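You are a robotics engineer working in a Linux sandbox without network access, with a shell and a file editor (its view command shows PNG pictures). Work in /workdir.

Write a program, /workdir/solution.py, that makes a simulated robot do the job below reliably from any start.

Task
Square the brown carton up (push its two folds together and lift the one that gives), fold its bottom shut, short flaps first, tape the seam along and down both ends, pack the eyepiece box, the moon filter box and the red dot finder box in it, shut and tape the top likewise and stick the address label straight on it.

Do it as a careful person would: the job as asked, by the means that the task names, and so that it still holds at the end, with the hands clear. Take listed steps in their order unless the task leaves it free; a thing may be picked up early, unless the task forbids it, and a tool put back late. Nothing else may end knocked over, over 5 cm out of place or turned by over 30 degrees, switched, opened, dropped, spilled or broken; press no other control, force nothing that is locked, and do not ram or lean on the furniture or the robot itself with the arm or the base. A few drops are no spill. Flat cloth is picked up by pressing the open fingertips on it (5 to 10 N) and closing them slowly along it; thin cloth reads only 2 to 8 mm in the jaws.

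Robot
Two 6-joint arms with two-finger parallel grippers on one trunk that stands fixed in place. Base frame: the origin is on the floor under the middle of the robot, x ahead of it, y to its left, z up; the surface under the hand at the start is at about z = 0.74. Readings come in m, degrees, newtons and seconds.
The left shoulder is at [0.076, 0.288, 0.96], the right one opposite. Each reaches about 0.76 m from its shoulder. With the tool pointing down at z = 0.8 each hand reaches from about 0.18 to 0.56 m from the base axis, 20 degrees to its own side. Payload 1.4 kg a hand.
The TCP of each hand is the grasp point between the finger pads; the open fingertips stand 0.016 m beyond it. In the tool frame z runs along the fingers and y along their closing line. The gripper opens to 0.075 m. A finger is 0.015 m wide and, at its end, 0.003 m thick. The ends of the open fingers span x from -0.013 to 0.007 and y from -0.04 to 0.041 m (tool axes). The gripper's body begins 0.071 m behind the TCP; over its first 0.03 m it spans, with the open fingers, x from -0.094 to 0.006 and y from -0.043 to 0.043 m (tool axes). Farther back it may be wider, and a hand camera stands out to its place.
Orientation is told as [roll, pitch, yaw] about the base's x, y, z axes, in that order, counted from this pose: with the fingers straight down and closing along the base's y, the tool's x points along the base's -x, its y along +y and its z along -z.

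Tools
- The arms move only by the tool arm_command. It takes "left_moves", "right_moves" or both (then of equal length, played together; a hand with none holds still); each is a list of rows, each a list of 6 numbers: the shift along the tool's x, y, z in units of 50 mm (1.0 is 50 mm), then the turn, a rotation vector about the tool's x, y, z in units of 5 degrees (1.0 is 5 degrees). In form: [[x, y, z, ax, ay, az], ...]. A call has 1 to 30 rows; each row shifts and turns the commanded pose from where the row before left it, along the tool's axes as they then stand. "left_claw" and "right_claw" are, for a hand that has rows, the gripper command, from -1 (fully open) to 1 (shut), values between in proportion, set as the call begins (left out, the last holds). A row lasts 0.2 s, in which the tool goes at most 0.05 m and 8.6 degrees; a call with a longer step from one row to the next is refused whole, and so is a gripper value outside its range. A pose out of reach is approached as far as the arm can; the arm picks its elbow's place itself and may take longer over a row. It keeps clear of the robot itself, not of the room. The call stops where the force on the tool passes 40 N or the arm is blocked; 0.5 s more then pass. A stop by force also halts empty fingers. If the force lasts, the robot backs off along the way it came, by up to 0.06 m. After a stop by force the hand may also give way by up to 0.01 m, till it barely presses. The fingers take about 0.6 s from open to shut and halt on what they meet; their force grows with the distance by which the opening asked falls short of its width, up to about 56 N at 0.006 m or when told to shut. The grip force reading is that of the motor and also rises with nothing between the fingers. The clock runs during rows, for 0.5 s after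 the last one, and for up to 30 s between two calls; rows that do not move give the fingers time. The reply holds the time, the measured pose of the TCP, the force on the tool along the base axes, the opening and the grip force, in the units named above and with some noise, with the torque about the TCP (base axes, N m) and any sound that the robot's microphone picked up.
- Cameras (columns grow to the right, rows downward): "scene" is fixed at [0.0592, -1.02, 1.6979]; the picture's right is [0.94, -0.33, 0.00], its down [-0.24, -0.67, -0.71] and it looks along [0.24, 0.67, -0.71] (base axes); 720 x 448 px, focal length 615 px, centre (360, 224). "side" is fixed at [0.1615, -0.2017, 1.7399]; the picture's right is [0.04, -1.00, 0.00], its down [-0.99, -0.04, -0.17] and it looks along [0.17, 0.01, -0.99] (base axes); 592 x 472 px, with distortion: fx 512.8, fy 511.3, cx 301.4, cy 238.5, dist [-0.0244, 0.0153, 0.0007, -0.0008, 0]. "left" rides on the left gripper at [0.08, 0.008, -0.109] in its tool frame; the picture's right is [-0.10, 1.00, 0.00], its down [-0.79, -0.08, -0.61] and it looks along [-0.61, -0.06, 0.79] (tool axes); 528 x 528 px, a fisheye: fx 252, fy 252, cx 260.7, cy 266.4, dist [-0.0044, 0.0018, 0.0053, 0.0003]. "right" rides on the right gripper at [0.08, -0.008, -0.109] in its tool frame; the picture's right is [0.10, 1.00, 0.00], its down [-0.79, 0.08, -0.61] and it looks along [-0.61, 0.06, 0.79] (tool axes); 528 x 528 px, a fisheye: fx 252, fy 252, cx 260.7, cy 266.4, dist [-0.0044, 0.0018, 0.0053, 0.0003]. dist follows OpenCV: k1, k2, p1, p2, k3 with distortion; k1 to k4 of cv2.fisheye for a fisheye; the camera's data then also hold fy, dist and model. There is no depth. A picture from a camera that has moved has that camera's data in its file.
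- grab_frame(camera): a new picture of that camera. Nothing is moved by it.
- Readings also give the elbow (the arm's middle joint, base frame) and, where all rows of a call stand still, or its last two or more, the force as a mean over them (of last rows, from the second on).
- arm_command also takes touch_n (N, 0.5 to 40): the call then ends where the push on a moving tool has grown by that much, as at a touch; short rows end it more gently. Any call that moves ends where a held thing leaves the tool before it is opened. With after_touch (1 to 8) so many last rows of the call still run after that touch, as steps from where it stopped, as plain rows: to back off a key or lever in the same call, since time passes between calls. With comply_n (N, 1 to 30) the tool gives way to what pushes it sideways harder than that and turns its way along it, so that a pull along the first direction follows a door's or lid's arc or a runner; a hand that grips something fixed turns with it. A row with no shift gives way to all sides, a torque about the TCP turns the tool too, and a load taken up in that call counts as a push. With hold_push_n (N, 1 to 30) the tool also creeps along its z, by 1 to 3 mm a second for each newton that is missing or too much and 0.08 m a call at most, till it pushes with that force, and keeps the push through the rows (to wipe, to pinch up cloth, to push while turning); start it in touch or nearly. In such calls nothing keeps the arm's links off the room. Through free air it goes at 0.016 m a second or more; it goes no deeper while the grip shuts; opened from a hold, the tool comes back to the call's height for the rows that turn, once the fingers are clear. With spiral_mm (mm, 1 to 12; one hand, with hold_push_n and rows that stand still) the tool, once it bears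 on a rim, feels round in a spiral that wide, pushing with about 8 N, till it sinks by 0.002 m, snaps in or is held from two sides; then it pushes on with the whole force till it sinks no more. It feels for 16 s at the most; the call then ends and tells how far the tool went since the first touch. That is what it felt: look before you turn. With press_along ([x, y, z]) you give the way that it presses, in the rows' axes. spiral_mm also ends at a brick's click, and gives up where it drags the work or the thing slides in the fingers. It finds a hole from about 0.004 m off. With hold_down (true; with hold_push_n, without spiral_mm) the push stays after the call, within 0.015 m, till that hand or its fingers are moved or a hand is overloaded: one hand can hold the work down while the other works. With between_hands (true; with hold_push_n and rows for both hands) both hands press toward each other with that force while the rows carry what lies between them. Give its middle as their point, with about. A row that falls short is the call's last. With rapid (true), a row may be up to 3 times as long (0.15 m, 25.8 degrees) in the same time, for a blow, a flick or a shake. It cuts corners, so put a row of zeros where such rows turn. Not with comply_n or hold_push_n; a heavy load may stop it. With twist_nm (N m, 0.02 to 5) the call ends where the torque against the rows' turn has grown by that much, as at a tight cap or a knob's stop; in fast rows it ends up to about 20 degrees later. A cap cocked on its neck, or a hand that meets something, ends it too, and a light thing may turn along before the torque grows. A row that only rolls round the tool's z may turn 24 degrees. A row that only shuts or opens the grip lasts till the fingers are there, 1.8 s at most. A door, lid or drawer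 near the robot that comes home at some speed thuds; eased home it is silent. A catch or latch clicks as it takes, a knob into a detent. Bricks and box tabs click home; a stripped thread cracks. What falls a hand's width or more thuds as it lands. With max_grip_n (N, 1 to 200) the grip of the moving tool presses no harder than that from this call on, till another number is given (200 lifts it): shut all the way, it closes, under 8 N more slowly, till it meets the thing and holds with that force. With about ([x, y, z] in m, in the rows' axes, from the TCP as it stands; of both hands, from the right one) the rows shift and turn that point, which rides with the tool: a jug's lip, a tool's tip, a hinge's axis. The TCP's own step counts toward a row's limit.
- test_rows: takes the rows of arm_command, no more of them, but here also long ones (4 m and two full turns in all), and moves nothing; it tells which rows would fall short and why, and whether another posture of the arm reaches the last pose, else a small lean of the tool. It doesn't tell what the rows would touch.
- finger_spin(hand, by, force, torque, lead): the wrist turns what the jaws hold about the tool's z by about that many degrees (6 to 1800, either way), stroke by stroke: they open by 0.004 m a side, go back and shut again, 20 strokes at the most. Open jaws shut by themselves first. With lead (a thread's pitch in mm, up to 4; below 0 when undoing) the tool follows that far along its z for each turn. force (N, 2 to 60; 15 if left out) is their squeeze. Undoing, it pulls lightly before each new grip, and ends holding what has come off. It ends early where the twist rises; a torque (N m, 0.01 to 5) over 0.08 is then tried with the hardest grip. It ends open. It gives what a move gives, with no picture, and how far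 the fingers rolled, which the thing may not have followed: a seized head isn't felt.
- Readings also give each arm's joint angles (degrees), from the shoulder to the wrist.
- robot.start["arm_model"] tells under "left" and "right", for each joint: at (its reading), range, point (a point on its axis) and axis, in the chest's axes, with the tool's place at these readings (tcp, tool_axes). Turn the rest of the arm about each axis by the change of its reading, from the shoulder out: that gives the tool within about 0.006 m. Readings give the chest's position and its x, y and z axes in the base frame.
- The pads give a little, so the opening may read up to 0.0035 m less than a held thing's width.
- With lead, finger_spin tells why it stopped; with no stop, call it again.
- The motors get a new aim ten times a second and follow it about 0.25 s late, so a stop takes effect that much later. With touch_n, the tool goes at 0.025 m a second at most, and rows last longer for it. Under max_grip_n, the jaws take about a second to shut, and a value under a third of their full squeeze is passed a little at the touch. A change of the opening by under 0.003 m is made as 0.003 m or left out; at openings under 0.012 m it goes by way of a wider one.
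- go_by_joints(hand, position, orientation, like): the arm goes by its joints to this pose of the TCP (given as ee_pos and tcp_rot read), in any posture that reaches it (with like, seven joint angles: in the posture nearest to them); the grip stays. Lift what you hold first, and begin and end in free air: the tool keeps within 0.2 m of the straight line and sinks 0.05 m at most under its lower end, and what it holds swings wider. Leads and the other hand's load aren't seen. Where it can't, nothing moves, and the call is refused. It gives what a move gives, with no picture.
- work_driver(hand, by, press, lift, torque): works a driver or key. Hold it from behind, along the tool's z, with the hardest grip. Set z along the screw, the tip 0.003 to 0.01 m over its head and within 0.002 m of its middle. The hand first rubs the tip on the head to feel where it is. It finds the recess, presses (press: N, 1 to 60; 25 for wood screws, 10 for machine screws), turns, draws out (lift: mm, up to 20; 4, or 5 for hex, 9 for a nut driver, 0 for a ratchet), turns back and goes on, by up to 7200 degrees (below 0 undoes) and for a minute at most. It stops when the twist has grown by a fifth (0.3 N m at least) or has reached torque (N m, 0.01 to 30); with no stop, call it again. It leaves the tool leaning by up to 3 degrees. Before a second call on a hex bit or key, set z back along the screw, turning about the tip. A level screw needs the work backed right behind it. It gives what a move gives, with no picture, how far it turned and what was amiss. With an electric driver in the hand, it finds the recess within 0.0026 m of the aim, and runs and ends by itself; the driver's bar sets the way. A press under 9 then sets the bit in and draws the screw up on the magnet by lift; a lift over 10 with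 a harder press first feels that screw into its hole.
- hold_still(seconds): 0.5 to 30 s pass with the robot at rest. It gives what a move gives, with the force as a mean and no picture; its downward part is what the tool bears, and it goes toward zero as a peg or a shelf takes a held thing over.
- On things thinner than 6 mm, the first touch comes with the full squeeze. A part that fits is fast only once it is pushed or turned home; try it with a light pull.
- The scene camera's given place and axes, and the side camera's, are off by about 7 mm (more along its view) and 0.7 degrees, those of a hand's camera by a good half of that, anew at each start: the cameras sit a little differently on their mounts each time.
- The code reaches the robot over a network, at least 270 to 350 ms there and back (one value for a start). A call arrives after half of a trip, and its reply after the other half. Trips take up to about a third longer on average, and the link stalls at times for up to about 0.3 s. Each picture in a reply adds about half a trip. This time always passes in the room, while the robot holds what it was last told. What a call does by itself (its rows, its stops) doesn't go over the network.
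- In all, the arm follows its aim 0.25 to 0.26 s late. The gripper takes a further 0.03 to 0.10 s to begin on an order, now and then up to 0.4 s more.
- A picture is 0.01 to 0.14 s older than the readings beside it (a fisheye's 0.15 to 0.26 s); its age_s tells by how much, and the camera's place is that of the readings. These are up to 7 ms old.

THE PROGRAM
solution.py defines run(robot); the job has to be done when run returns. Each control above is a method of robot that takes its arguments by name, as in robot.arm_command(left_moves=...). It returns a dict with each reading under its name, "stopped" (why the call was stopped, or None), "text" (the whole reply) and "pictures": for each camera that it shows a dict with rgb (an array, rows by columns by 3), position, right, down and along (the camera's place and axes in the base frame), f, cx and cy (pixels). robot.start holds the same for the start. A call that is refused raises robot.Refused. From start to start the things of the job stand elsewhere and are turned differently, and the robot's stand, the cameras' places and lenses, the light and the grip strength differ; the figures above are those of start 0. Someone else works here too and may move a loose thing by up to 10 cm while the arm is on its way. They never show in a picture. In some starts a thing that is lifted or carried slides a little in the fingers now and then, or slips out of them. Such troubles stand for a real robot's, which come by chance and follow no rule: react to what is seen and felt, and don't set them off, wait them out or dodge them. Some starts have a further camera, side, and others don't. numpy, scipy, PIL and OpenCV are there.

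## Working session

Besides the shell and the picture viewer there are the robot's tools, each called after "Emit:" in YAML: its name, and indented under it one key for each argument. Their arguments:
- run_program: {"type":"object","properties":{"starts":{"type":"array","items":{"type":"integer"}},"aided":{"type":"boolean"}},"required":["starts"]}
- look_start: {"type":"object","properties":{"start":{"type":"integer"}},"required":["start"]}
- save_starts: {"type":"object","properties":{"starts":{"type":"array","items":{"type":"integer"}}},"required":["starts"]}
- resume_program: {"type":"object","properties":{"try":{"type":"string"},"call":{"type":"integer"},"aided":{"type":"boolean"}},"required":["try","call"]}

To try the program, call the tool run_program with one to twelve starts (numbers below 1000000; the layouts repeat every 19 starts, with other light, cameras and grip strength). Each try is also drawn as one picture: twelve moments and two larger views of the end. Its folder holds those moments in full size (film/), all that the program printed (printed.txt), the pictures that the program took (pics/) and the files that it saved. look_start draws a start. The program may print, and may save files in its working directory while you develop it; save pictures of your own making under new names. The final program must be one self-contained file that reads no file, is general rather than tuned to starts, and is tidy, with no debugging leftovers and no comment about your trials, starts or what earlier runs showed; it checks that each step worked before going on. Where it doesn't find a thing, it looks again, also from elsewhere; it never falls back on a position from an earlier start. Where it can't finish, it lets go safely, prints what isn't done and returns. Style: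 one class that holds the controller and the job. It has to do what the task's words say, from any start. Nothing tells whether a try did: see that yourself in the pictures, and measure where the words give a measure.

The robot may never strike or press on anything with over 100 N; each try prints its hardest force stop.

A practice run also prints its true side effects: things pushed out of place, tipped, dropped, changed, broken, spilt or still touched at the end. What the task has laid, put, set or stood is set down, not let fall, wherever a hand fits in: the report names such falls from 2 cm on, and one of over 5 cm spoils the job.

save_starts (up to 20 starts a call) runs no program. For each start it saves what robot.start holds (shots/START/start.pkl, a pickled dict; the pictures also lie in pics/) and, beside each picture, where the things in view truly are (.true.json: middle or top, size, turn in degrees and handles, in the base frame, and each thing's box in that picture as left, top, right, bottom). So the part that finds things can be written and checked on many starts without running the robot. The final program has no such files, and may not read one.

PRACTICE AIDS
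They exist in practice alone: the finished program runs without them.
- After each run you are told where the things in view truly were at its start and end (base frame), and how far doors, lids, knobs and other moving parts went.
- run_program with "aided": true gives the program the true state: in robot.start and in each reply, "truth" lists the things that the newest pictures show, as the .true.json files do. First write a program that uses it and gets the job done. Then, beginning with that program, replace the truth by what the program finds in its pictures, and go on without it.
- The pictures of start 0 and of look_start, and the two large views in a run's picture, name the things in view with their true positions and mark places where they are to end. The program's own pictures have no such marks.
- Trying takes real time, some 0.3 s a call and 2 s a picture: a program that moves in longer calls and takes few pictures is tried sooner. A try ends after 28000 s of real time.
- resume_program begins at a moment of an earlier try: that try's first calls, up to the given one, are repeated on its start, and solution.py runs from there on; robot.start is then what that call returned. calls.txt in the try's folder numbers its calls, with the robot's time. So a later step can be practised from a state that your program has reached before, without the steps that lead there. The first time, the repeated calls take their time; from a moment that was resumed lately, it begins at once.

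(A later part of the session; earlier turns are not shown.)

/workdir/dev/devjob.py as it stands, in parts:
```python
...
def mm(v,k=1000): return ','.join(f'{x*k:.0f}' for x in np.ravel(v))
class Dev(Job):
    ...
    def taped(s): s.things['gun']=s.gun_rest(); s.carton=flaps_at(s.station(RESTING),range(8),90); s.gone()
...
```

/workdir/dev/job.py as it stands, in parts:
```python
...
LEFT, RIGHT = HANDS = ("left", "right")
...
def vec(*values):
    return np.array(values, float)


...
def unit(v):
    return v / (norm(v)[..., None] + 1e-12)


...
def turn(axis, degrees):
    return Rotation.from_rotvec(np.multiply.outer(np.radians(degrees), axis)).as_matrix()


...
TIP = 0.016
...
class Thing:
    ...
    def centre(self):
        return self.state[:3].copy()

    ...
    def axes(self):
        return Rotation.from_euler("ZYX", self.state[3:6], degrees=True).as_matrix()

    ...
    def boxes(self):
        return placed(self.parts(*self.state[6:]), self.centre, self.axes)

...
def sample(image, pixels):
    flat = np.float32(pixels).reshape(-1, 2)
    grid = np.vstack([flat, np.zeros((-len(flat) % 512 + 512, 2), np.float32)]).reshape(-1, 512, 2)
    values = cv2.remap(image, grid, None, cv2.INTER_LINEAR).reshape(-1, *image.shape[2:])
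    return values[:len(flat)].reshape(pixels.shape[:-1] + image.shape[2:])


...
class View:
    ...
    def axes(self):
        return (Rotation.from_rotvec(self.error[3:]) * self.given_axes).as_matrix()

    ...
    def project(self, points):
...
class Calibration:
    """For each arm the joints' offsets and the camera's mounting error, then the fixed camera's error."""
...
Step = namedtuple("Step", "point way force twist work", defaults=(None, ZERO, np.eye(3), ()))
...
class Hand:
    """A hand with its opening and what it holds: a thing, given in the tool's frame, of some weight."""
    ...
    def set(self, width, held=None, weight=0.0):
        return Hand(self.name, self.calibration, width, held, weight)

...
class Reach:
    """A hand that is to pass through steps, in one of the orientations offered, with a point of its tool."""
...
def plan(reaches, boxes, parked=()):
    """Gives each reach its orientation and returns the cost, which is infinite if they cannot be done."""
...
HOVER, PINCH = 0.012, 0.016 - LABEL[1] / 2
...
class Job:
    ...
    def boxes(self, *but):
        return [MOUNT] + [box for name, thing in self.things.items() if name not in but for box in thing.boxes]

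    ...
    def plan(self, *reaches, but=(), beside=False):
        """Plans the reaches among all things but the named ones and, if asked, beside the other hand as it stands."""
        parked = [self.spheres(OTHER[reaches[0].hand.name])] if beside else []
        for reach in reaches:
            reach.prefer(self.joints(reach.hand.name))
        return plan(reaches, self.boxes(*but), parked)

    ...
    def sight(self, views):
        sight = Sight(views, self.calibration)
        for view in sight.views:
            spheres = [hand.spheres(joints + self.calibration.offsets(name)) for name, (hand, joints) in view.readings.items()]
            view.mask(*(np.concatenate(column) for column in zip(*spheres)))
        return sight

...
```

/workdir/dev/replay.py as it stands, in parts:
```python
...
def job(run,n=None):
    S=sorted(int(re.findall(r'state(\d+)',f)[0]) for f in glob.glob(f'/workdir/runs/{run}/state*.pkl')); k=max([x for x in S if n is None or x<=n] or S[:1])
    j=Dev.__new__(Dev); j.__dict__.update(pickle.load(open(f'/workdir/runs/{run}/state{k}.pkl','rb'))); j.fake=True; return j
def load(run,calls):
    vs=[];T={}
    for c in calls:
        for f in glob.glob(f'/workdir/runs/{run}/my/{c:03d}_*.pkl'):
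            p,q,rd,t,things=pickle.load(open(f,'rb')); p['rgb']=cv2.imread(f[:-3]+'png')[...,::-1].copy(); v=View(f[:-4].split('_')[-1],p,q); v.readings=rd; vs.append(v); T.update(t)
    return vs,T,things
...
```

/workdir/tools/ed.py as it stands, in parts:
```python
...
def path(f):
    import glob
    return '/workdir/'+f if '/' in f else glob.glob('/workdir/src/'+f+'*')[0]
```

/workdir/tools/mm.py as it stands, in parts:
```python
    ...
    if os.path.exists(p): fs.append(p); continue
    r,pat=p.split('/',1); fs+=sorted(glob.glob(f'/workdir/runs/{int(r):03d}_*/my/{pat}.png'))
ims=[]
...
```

View /workdir/v/m.png

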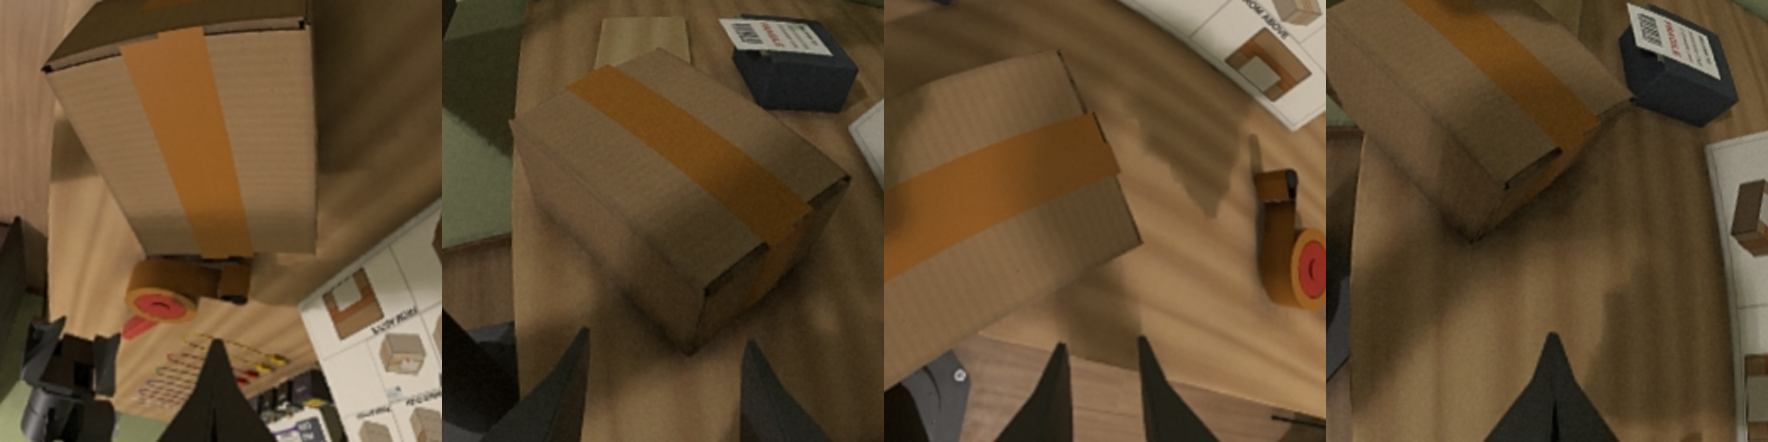

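```bash
cd /workdir; cat src/c_vision.py; cat dev/replay.py
```

```text
# ---------------------------------------------------------------- pictures

COLOURS = {"blue": (200, 245, 0.35), "green": (100, 170, 0.3), "orange": (16, 29, 0.7), "red": (-15, 14, 0.5)}
FAINT_EDGE = 0.025
ON_TABLE = vec(0.01, 0.01, 0, 5)


def sample(image, pixels):
    flat = np.float32(pixels).reshape(-1, 2)
    grid = np.vstack([flat, np.zeros((-len(flat) % 512 + 512, 2), np.float32)]).reshape(-1, 512, 2)
    values = cv2.remap(image, grid, None, cv2.INTER_LINEAR).reshape(-1, *image.shape[2:])
    return values[:len(flat)].reshape(pixels.shape[:-1] + image.shape[2:])


def blur(image, sigma):
    return cv2.GaussianBlur(image, (0, 0), sigma)


def gradients(image):
    return [cv2.Sobel(image, -1, dx, 1 - dx, ksize=3, scale=1 / 8).reshape(*image.shape[:2], -1) for dx in (1, 0)]


class View:
    """A picture and its camera, whose true pose differs from the given one by a shift and a rotation vector."""

    def __init__(self, name, picture, joints):
        self.name, self.rgb, self.joints = name, picture["rgb"], joints
        self.fisheye = picture.get("model") == "fisheye"
        self.lens = vec(*picture.get("dist", [0] * 5))
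        self.focus = vec(picture["f"], picture.get("fy", picture["f"]))
        self.middle = vec(picture["cx"], picture["cy"])
        self.given_eye = vec(*picture["position"])
        self.given_axes = Rotation.from_matrix(np.column_stack([picture[k] for k in ("right", "down", "along")]))
        self.error = np.zeros(6)
        self.gradient = gradients(blur(np.log(np.float32(self.rgb) + 15), 0.7))
        self.hsv = cv2.cvtColor(blur(np.float32(self.rgb) / 255, 0.7), cv2.COLOR_RGB2HSV)
        self.free, self.fields = None, {}

    @property
    def eye(self):
        return self.given_eye + self.error[:3]

    @property
    def axes(self):
        return (Rotation.from_rotvec(self.error[3:]) * self.given_axes).as_matrix()

    def nudged(self, step):
        other = copy.copy(self)
        other.error = self.error + step
        return other

    def project(self, points):
        x, y, z = np.moveaxis((points - self.eye.astype(points.dtype)) @ self.axes.astype(points.dtype), -1, 0)
        k = self.lens.astype(points.dtype)
        if self.fisheye:
            radius = np.hypot(x, y) + 1e-9
            angle = np.arctan2(radius, z)
            scale = angle * np.polyval([k[3], k[2], k[1], k[0], 1], angle * angle) / radius
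            x, y = x * scale, y * scale
        else:
            x, y = x / np.maximum(z, 0.01), y / np.maximum(z, 0.01)
            square = np.minimum(x * x + y * y, 2)
            scale = np.polyval([k[4], k[1], k[0], 1], square) + 2 * k[2] * y + 2 * k[3] * x
            x, y = x * scale + k[3] * square, y * scale + k[2] * square
        return np.stack([x, y], -1) * self.focus + self.middle

    def rays(self, pixels):
        """Directions, in the camera's own axes, that fall on the pixels."""
        guess = (pixels - self.middle) / self.focus
        for _ in range(6):
            angle = norm(guess)[:, None] if self.fisheye else np.arctan(norm(guess))[:, None]
            rays = np.hstack([unit(guess) * np.sin(angle), np.cos(angle)])
            guess = guess + (pixels - self.project(self.eye + rays @ self.axes.T)) / self.focus
        return rays

    def mask(self, centres, radii):
        """Marks the pixels that are neither outside the lens's circle nor covered by the spheres."""
        self.free = np.zeros(self.rgb.shape[:2], np.uint8)
        self.free[4:-4, 4:-4] = 1
        if self.fisheye:
            self.free[norm(np.moveaxis(np.indices(self.free.shape)[::-1], 0, -1) - self.middle) > 1.07 * self.focus[0]] = 0
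        far = norm(centres - self.eye)
        shown = (far > radii + 0.025) & ((centres - self.eye) @ self.axes[:, 2] > 0.1 * far)
        for (u, v), size in zip(self.project(centres[shown]), radii[shown] / far[shown] * self.focus[0]):
            cv2.circle(self.free, (int(u), int(v)), int(1.1 * size + 7), 0, -1)

    def sees(self, points, boxes=()):
        seen = sample(self.free, self.project(points)) > 0
        seen[seen] = ~hidden(points[seen], self.eye, boxes)
        return seen

    def sees_edges(self, edges, boxes):
        facing = dot(edges[:, 2:], (self.eye - edges[:, 0])[:, None]).max(1) > 0
        facing[facing] = self.sees(edges[facing, 0], boxes)
        return facing

    def coloured(self, colour):
        hue, saturation, value = np.moveaxis(self.hsv, -1, 0)
        if colour == "white":
            return np.float32((saturation < 0.27) & (value > 0.6 * np.percentile(value, 98)))
        low, high, least = COLOURS[colour]
        return np.float32(((hue - low) % 360 < high - low) & (saturation > least) & (value > 0.08))

    def crossings(self, points, ways):
        """Pixels of edge points and the directions across their edges."""
        pixels = self.project(points)
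        return pixels, unit(self.project(points + 0.002 * ways) - pixels)[..., ::-1] * vec(1, -1)

    def edge_fit(self, points, ways, colour, sigma):
        """How well the picture's edges, smeared by sigma pixels, run through the points along their ways."""
        if (colour, sigma) not in self.fields:
            across, down = gradients(0.3 * blur(self.coloured(colour), 1)) if colour else self.gradient
            weight = self.free / ((across ** 2 + down ** 2).sum(2) + 2 * FAINT_EDGE ** 2)
            field = np.dstack([(across ** 2 - down ** 2).sum(2) * weight, 2 * (across * down).sum(2) * weight])
            self.fields[colour, sigma] = (blur(field, sigma) - blur(field, 3 * sigma)) * sigma
        pixels, normals = self.crossings(points, ways)
        field = sample(self.fields[colour, sigma], pixels)
        nx, ny = normals[..., 0], normals[..., 1]
        return field[..., 0] * (nx * nx - ny * ny) + field[..., 1] * 2 * nx * ny

    def nearest_edges(self, pixels, normals, reach):
        """Offset along each normal to the likeliest edge within reach, and its strength from 0 to 1."""
        offsets = np.arange(-reach - 1, reach + 1.1, 0.5 if reach < 4 else 1.0)
        tangents = normals[:, ::-1] * vec(1, -1)
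        spots = (pixels[:, None, None] + offsets[:, None, None] * normals[:, None, None]
                 + vec(-3, 0, 3)[:, None] * tangents[:, None, None])
        gx, gy = (sample(image, spots) for image in self.gradient)
        nx, ny = np.float32(normals.T)[..., None, None, None]
        steep = np.maximum(norm((gx * nx + gy * ny).mean(2)) - 0.7 * norm(gx * ny - gy * nx).mean(2), 0)
        steep *= sample(self.free, spots[:, :, 1])
        before, here, after = steep[:, :-2], steep[:, 1:-1], steep[:, 2:]
        strength = ((here >= before) & (here > after)) * here ** 2 / (here ** 2 + FAINT_EDGE ** 2)
        strength *= np.exp(-0.5 * (offsets[1:-1] / (0.6 * reach)) ** 2)
        vertex = 0.5 * (before - after) / np.minimum(before - 2 * here + after, -1e-9) * (offsets[1] - offsets[0])
        best = np.arange(len(pixels)), strength.argmax(1)
        return offsets[1:-1][best[1]] + np.clip(vertex[best], -1, 1), strength[best]


class Calibration:
    """For each arm the joints' offsets and the camera's mounting error, then the fixed camera's error."""

    FIRST = {LEFT: 0, RIGHT: 12, "scene": 24}

    def __init__(self):
        arm = np.r_[np.radians([1.5, 3, 3, 3.5, 2, 3]), [0.003, 0.003, 0.004], np.radians([0.35] * 3)]
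        self.mean = np.zeros(30)
        self.spread = np.diag(np.r_[arm, arm, [0.007] * 3, np.radians([0.6] * 3)] ** 2)
        for hand in HANDS:  # Amid the workspace the offsets turn the tool but hardly shift it.
            arm, effect = forward(hand, inverse(hand, vec(0.3, 0.15 * SIDE[hand], 0.93), TOOL_DOWN)), np.zeros((3, 30))
            effect[:, self.FIRST[hand]:][:, :6] = levers(arm, arm.tcp).T
            self.update(effect, np.zeros(3), 0.003 ** 2 * np.eye(3))

    def offsets(self, hand):
        return self.mean[self.FIRST[hand]:][:6]

    def effect(self, view):
        """How the view's error depends on the calibration."""
        rows, first = np.zeros((6, 30)), self.FIRST[view.name]
        if view.name in HANDS:
            arm = forward(view.name, view.joints)
            rows[:, first:first + 6] = np.hstack([levers(arm, view.given_eye), arm.spindles]).T
            rows[:, first + 6:first + 12] = np.kron(np.eye(2), arm.axes)
        else:
            rows[:, first:] = np.eye(6)
        return rows

    def update(self, effect, observed, noise):
        gain = self.spread @ effect.T @ np.linalg.inv(effect @ self.spread @ effect.T + noise)
        self.mean = self.mean + gain @ (observed - effect @ self.mean)
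        self.spread = self.spread - gain @ effect @ self.spread

    def learn_mounting(self, views):
        """Finds the open fingertips, which stay dark in all pictures of one hand's camera."""
        view = views[0].nudged(-views[0].error)
        arm = forward(view.name, view.joints)
        brightest = np.max([each.hsv[..., 2] for each in views], 0)
        mounting = self.effect(view) * (np.arange(30) % 12 >= 6)
        for side in (-1, 1):
            tip = arm.tcp + arm.axes @ vec(0.007, side * (OPEN / 2 + 0.0015), TIP)
            expected = view.project(tip)
            u, v = expected.astype(int) - 18
            patch = cv2.resize(brightest[v:v + 44, u:u + 36], None, fx=4, fy=4, interpolation=cv2.INTER_CUBIC)
            dark = patch < (np.percentile(patch, 10) + np.median(patch[:24])) / 2
            labels = cv2.connectedComponents(np.uint8(dark))[1]
            rows, columns = np.nonzero(labels == np.argmax(np.bincount(labels[-1], dark[-1])))
            found = vec(u + columns[rows < rows.min() + 8].mean() / 4 - 0.4, v + rows.min() / 4 - 1)
            if norm(found - expected) < 17:
                slopes = np.column_stack([view.nudged(step).project(tip) - expected for step in 1e-5 * np.eye(6)]) / 1e-5
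                self.update(slopes @ mounting, found - expected, 0.7 ** 2 * np.eye(2))


class Sight:
    """Pictures of one unchanged scene, and what is known about their cameras' errors."""

    def __init__(self, views, calibration):
        self.views = views
        self.effect = np.vstack([calibration.effect(view) for view in views])
        slack = [np.r_[[0.0015] * 3, [0.005] * 3] * (1 if view.name in HANDS else 0.2) for view in views]
        self.slack = np.diag(np.concatenate(slack) ** 2)
        self.certainty = np.linalg.inv(self.effect @ calibration.spread @ self.effect.T + self.slack)
        self.errors = self.effect @ calibration.mean
        self.views = self.with_errors(self.errors)

    def with_errors(self, errors):
        return [view.nudged(error - view.error) for view, error in zip(self.views, errors.reshape(-1, 6))]

    def teach(self, calibration):
        calibration.update(self.effect, self.errors, self.slack)

    @staticmethod
    def solve(certainty, drift, slopes, misses, weights, scale):
        """One robust Gauss-Newton step; drift is how far the unknowns already are from their prior."""
        step = np.zeros(len(drift))
        for _ in range(4):
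            weighted = slopes.T * (weights / (1 + ((misses - slopes @ step) / scale) ** 2) ** 2)
            total = weighted @ slopes + certainty
            step = np.linalg.solve(total, weighted @ misses - certainty @ drift)
        return step, total

    def tie(self):
        """Turns the views so that the rays to the same features meet."""
        finder, features, pairs = cv2.SIFT_create(900, contrastThreshold=0.015), [], []
        for view in self.views:
            points, looks = finder.detectAndCompute(cv2.cvtColor(view.rgb, cv2.COLOR_RGB2GRAY),
                                                    cv2.erode(view.free, np.ones((7, 7), np.uint8)))
            pixels = vec(*[point.pt for point in points]) - 0.25
            features.append((pixels, view.rays(pixels), np.sqrt(looks / looks.sum(1, keepdims=True))))
        for (i, a), (j, b) in itertools.combinations(enumerate(features), 2):
            unlike = 1 - a[2] @ b[2].T
            match, two = unlike.argmin(1), np.partition(unlike, 1, axis=1)[:, :2]
            good = (two[:, 0] < 0.6 * two[:, 1]) & (unlike.argmin(0)[match] == np.arange(len(match)))
            good &= norm(a[0] - b[0][match]) > 5
            if good.any() and norm(self.views[i].eye - self.views[j].eye) > 0.05:
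                pairs.append((i, j, a[1][good], b[1][match[good]]))

        def skew(first, second, first_rays, second_rays):
            base, a, b = unit(second.eye - first.eye), first_rays @ first.axes.T, second_rays @ second.axes.T
            return 250 * dot(np.cross(base, a), b) / np.sqrt(2 - (a @ base) ** 2 - (b @ base) ** 2)

        errors, steps = self.errors, 1e-6 * np.eye(6)
        for scale in (16, 10, 6, 3, 1.5, 1.5):
            views, slopes, misses, weights = self.with_errors(errors), [], [], []
            for i, j, *rays in pairs:
                miss = skew(views[i], views[j], *rays)
                slope = np.zeros((len(miss), len(views), 6))
                slope[:, i] = np.transpose([skew(views[i].nudged(step), views[j], *rays) - miss for step in steps])
                slope[:, j] = np.transpose([skew(views[i], views[j].nudged(step), *rays) - miss for step in steps])
                slopes.append(slope.reshape(len(miss), -1) / 1e-6)
                misses.append(-miss)
                weights.append(np.full(len(miss), 1 / scale ** 2 / (1 + len(miss) / 20)))
            step, total = self.solve(self.certainty, errors - self.errors, np.vstack(slopes), np.concatenate(misses),
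                                     np.concatenate(weights), scale)
            errors = errors + step
        self.errors, self.certainty, self.views = errors, total, self.with_errors(errors)

    def share(self, points, colour, boxes=()):
        """The share of the sightings of the points in which they have the colour."""
        seen = [sample(view.coloured(colour), view.project(points[view.sees(points, boxes)])) for view in self.views]
        return np.concatenate(seen + [[0]]).mean()

    def spot(self, colour, radius, low, high):
        """The place within the bounds that has the colour, that far around, in the most views."""
        grid = np.mgrid[tuple(slice(a, b + 1e-6, 0.008) for a, b in zip(low, high))].reshape(3, -1).T
        votes, voters = 0, 0.5
        for view in self.views:
            pixels = view.project(grid)
            size = radius * view.focus[0] / np.clip(norm((vec(*low) + high) / 2 - view.eye), 0.3, 2)
            free = sample(view.free, pixels)
            votes, voters = votes + free * sample(blur(view.coloured(colour), 0.6 * size), pixels), voters + free
        return grid[np.argmax(votes / voters)]

    def scan(self, thing, index, values, others=()):
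        """The thing with that one of the values in its state which fits the edges best."""
        def agreement(guess):
            edges, total = outline.of(guess), 0
            for view in self.views:
                seen = edges[view.sees_edges(edges, guess.boxes + list(others))]
                total += view.edge_fit(seen[:, 0], seen[:, 1], None, 2).sum()
            return total

        outline = Outline(thing, 0.012)
        return max((thing.changed(index, value) for value in values), key=agreement)

    def search(self, thing, spans, others=(), count=3):
        """Likely places of the thing within (x, y, yaw) of where it is, each after its score."""
        size = max(norm(box.centre - thing.centre) + norm(box.half) for box in thing.boxes)
        edges = Outline(thing, np.clip(size / 8, 0.008, 0.05)).of(thing)
        shifts = [np.linspace(-span, span, 2 * int(span / 0.007) + 1) for span in spans[:2]]
        shifts = np.float32([(x, y, 0) for x, y in itertools.product(*shifts)])
        yaws = np.linspace(-spans[2], spans[2], 2 * int(np.radians(spans[2]) * size / 0.01) + 1)
        scores = np.zeros((len(yaws), len(shifts)))
        nearest = sorted(self.views, key=lambda view: -view.sees(edges[:, 0]).mean() / norm(thing.centre - view.eye))[:5]
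        for row, yaw in zip(scores, yaws):
            twist, turned = turn(Z, yaw), thing.changed(3, thing.yaw + yaw)
            moved = edges @ twist.T
            moved[:, 0] += thing.centre - twist @ thing.centre
            for view in nearest:
                seen = np.float32(moved[view.sees_edges(moved, turned.boxes + list(others))])
                sigma = max(1.5, round(0.0045 * view.focus[0] / norm(thing.centre - view.eye)))
                row += view.edge_fit(seen[:, 0] + shifts[:, None], seen[:, 1], thing.colour, sigma).sum(1)
        found = []
        for _ in range(count):
            i, j = np.unravel_index(scores.argmax(), scores.shape)
            found.append((scores[i, j], thing.changed(slice(4), np.r_[thing.centre + shifts[j], thing.yaw + yaws[i]])))
            scores[np.ix_(np.radians(abs(yaws - yaws[i])) * size < 0.02, norm(shifts - shifts[j]) < 0.015)] = -np.inf
        return found

    def fit(self, things, spreads, others=(), reaches=(6, 4, 3, 2), keep=False):
        """Fits things and cameras to the edges. Returns the things and how much of each one's outline was found."""
        outlines = [Outline(thing, 0.009) for thing in things]
        free = [np.flatnonzero(spread) for spread in spreads]
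        firsts = np.cumsum([len(self.errors)] + [len(indices) for indices in free])
        prior = np.concatenate([self.errors] + [thing.state[indices] for thing, indices in zip(things, free)])
        certainty = np.diag(np.concatenate([0 * self.errors] + [vec(*s)[i] ** -2 for s, i in zip(spreads, free)]))
        certainty[:firsts[0], :firsts[0]] = self.certainty
        unknowns = prior
        for reach in reaches:
            views = self.with_errors(unknowns[:firsts[0]])
            boxes = [box for thing in things for box in thing.boxes] + list(others)
            slopes, misses, weights, scores = [], [], [], []
            for thing, outline, indices, first in zip(things, outlines, free, firsts):
                edges, found = outline.of(thing), [[0] * 10]
                moved = [outline.of(thing.changed(i, thing.state[i] + 1e-5))[:, 0] for i in indices]
                for k, view in enumerate(views):
                    seen = view.sees_edges(edges, boxes)
                    if seen.sum() < 5:
                        continue
                    points = edges[seen, 0]
                    pixels, normals = view.crossings(points, edges[seen, 1])
                    miss, strength = view.nearest_edges(pixels, normals, reach)
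                    slope = np.zeros((len(points), len(prior)))
                    for column, step in enumerate(1e-5 * np.eye(6), 6 * k):
                        slope[:, column] = dot(view.nudged(step).project(points) - pixels, normals) / 1e-5
                    for column, places in enumerate(moved, first):
                        slope[:, column] = dot(view.project(places[seen]) - pixels, normals) / 1e-5
                    slopes.append(slope)
                    misses.append(miss)
                    weights.append(strength * 0.3)
                    found.append(strength)
                scores.append(np.concatenate(found).mean())
            if not slopes:
                return things, scores
            step, total = self.solve(certainty, unknowns - prior, np.vstack(slopes), np.concatenate(misses),
                                     np.concatenate(weights), reach / 2.5)
            unknowns = unknowns + step
            things = [thing.changed(i, unknowns[first:][:len(i)]) for thing, i, first in zip(things, free, firsts)]
        if keep:
            self.errors = unknowns[:firsts[0]]
            self.certainty = np.linalg.inv(np.linalg.inv(total)[:firsts[0], :firsts[0]])
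            self.views = self.with_errors(self.errors)
        return things, scores

    def locate(self, guesses, spans, spread=ON_TABLE, others=(), count=3):
        """The best fit of a thing within (x, y, yaw) of one of the guesses, and its score."""
        likely = sorted((pair for guess in guesses for pair in self.search(guess, spans, others, count)), key=lambda pair: -pair[0])
        (best,), (score,) = max((self.fit([thing], [spread], others) for _, thing in likely[:count]), key=lambda fit: fit[1])
        return best, score

"""offline access to the views that a run saved"""
import sys,glob,re; sys.path.insert(0,'/workdir/dev')
from devjob import *
from lab import overlay,grid
def job(run,n=None):
    S=sorted(int(re.findall(r'state(\d+)',f)[0]) for f in glob.glob(f'/workdir/runs/{run}/state*.pkl')); k=max([x for x in S if n is None or x<=n] or S[:1])
    j=Dev.__new__(Dev); j.__dict__.update(pickle.load(open(f'/workdir/runs/{run}/state{k}.pkl','rb'))); j.fake=True; return j
def load(run,calls):
    vs=[];T={}
    for c in calls:
        for f in glob.glob(f'/workdir/runs/{run}/my/{c:03d}_*.pkl'):
            p,q,rd,t,things=pickle.load(open(f,'rb')); p['rgb']=cv2.imread(f[:-3]+'png')[...,::-1].copy(); v=View(f[:-4].split('_')[-1],p,q); v.readings=rd; vs.append(v); T.update(t)
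    return vs,T,things
def looks(run): return [int(os.path.basename(f)[:3]) for f in sorted(glob.glob(f'/workdir/runs/{run}/my/*_scene.pkl'))]
```

```bash
cd /workdir; cat > dev/faces.py <<'E'
"""faces.py RUN:CALL(scene call of a track) ... -> rectified end walls and top of the carton in each view (2 px/mm)"""
import sys; sys.path.insert(0,'/workdir/dev')
from replay import *
rows=[]
for arg in sys.argv[1:]:
    r,n=arg.split(':'); n=int(n); run=glob.glob(f'/workdir/runs/{int(r):03d}_*')[0].split('/')[-1]
    j=job(run,n); vs,T,_=load(run,[n-2,n-1,n]); s=j.sight(vs); c=j.carton
    (c,),sc=s.fit([c],[np.r_[ON_TABLE,0,0,3]],j.boxes('carton','table'),keep=True)
    H=HINGE[0]+PLY; E=LENGTH/2+PLY; row=[]
    for v in s.views:
        for name,o,a,b,n_,(la,lb) in (('+x',E*X,Y,-Z,X,(.08,.06)),('-x',-E*X,Y,-Z,-X,(.08,.06)),('top',H*Z,X,Y,Z,(.12,.06))):
            o,a,b,n_=c.centre+c.axes@o,c.axes@a,c.axes@b,c.axes@n_
            if dot(unit(v.eye-o),n_)<.15: continue
            g=o+np.arange(-la,la,.0005)[None,:,None]*a+np.arange(-lb,lb,.0005)[:,None,None]*b
            im=np.ascontiguousarray(sample(v.rgb,v.project(g))[...,::-1]); im=np.uint8(255*(im/255.)**.7)
            if name!='top':
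                for d in range(0,110,10): y=int((lb-H)*2000+d*2); cv2.line(im,(0,y),(14 if d%50 else 40,y),(0,255,255),1)
            cv2.putText(im,f'{arg} {v.name[0]} {name}',(50,14),0,.45,(0,255,255),1); row.append(im)
    rows.append(np.hstack(row))
W=max(r.shape[1] for r in rows); cv2.imwrite('/workdir/v/m.png',np.vstack([np.pad(r,((0,0),(0,W-r.shape[1]),(0,0))) for r in rows]))
E
ls runs/060_start4/my/*scene.png runs/063_start4/my/*scene.png | tr '\n' ' '; python dev/faces.py 60:238 65:491 65:546
```

```text
runs/060_start4/my/179_scene.png runs/060_start4/my/182_scene.png runs/060_start4/my/186_scene.png runs/060_start4/my/200_scene.png runs/060_start4/my/204_scene.png runs/060_start4/my/238_scene.png runs/060_start4/my/247_scene.png runs/060_start4/my/251_scene.png runs/063_start4/my/259_scene.png runs/063_start4/my/274_scene.png runs/063_start4/my/278_scene.png runs/063_start4/my/282_scene.png runs/063_start4/my/291_scene.png runs/063_start4/my/295_scene.png runs/063_start4/my/312_scene.png runs/063_start4/my/318_scene.png runs/063_start4/my/336_scene.png runs/063_start4/my/342_scene.png runs/063_start4/my/358_scene.png 
```

View /workdir/v/m.png

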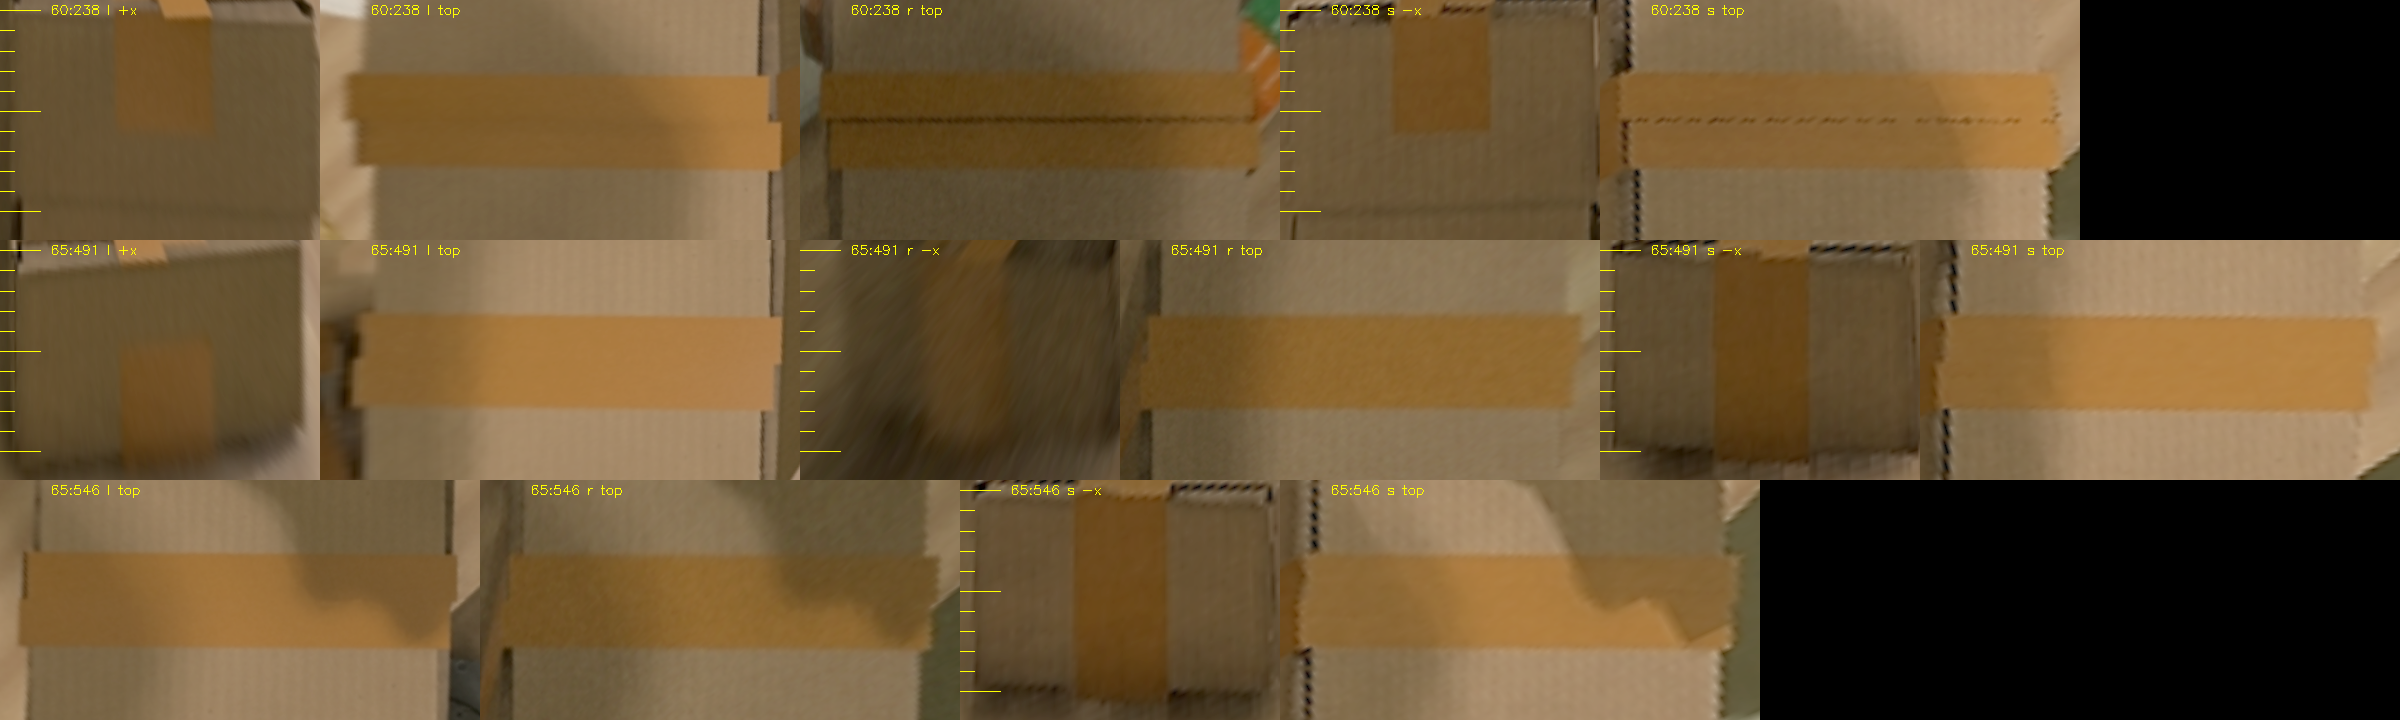

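```bash
cd /workdir
cat dev/dryrun.py | head -60; cat > dev/labelreach.py <<'E'
import sys; sys.path.insert(0,'/workdir/dev')
from devjob import *
L=pickle.load(open('/workdir/dev/layouts.pkl','rb'))
LEVEL=np.column_stack([-X,Z,Y])
for n in map(int,sys.argv[1].split(',')):
    j=Dev.__new__(Dev); j.fake=True; j.calibration=Calibration(); j.hands={h:Hand(h,j.calibration,0) for h in HANDS}; j.things=dict(L[n]); j.gun_home=j.things['gun']; j.taped()
    f,c=j.things['feeder'],j.carton; o=f'{n} f{mm(f.centre[:2])} y{f.yaw:.0f} c{mm(c.centre[:2])} y{c.yaw:.0f} '
    for az in (-90,-60,-30,0,30):
      for flip in (0,180):
        best=None
        for p in range(0,41,5):
            A=turn(Z,az)@turn(X,-p)@turn(Y,flip)@LEVEL; d=A[:,2]*(X+Y)
            pt=vec(0,PINCH,0) if az==0 else vec(np.sign(az)*.022,PINCH-.002,0)
            st=[Step(f.centre+f.axes@(pt-b*A[:,2]+u*Z),twist=f.axes) for b,u in((.04,0),(0,0),(0,.04))]
            r=Reach(j.hands[LEFT].set(.04),st,A[None],0,TIP*Z,.008)
            k=plan([r],j.boxes('feeder')+f.boxes[1:])
            if k<2.5: best=p; break
        if best is not None: o+=f' {az}{"f" if flip else ""}:{best}'
    print(o,flush=True)
E
python dev/labelreach.py 0,1,2,3,4,5,6,7,8,9 > /tmp/a.txt & python dev/labelreach.py 10,11,12,13,14,15,16,17,18 >/tmp/b.txt; wait; cat /tmp/a.txt /tmp/b.txt
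```

```text
"""python dev/dryrun.py LAYOUTS STEPS  (comma separated) - kinematic dry run"""
import sys; sys.path.insert(0,'/workdir/dev')
from fake import *; from devjob import *
import traceback
for n in map(int,sys.argv[1].split(',')):
    print('LAYOUT',n); j=Dev(Fake(n)); j.quiet=len(sys.argv)>3
    try: ok=j.steps(['survey']+sys.argv[2].split(',')); print(n,ok,j.stage,round(j.reading['time']),j.n,round(time.process_time()-j.t0))
    except Exception: traceback.print_exc()
0 f515,108 y-92 c440,-150 y123  -60f:10 -30f:35 0:15 0f:40
1 f626,132 y-101 c480,-190 y120  -60f:10 -30:15 -30f:10 0:15 0f:15 30:5 30f:10
2 f543,246 y-101 c400,-100 y126  -60f:15 -30f:10 0f:40 30:15
3 f514,210 y-90 c420,-100 y126  -60f:10 -30f:35 0:40 30:5
4 f564,160 y-90 c420,-80 y129  -60f:5 -30:35 -30f:20 0:15 0f:35 30:40
5 f590,117 y-75 c440,-130 y123  -60:15 -60f:10 -30:20 -30f:20 0:40
6 f514,110 y-90 c420,-150 y120  -60f:10 -30f:40 0:15
7 f611,138 y-60 c520,-80 y132  -90:10 -60:20 -60f:15 -30:15 -30f:20
8 f564,110 y-90 c420,-80 y129  -60f:5 -30:30 -30f:20 0f:30
9 f596,121 y-103 c440,-130 y123  -60f:10 -30:15 -30f:10 0:15 0f:20 30:40
10 f564,110 y-90 c460,-150 y123  -60f:5 -30:30 -30f:20 0:15 0f:20
11 f611,180 y-111 c460,-90 y129  -30:10 -30f:5 0:20 0f:15 30:10 30f:20
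12 f587,248 y-96 c420,-80 y129  -60f:15 -30:15 -30f:10 0:30 0f:30 30:10 30f:15
13 f564,110 y-90 c420,-80 y129  -60f:5 -30:30 -30f:20 0f:30
14 f464,160 y-90 c360,-90 y126  -60f:10 0:40
15 f464,139 y-77 c400,-150 y120  -60f:40 0:15
16 f566,200 y-81 c420,-80 y129  -60f:5 -30:40 -30f:30 0:15 0f:35 30:25
17 f514,110 y-90 c420,-120 y123  -60f:10 -30f:40 0:15
18 f493,209 y-94 c400,-70 y129  -60f:15 -30f:35 30:40
```

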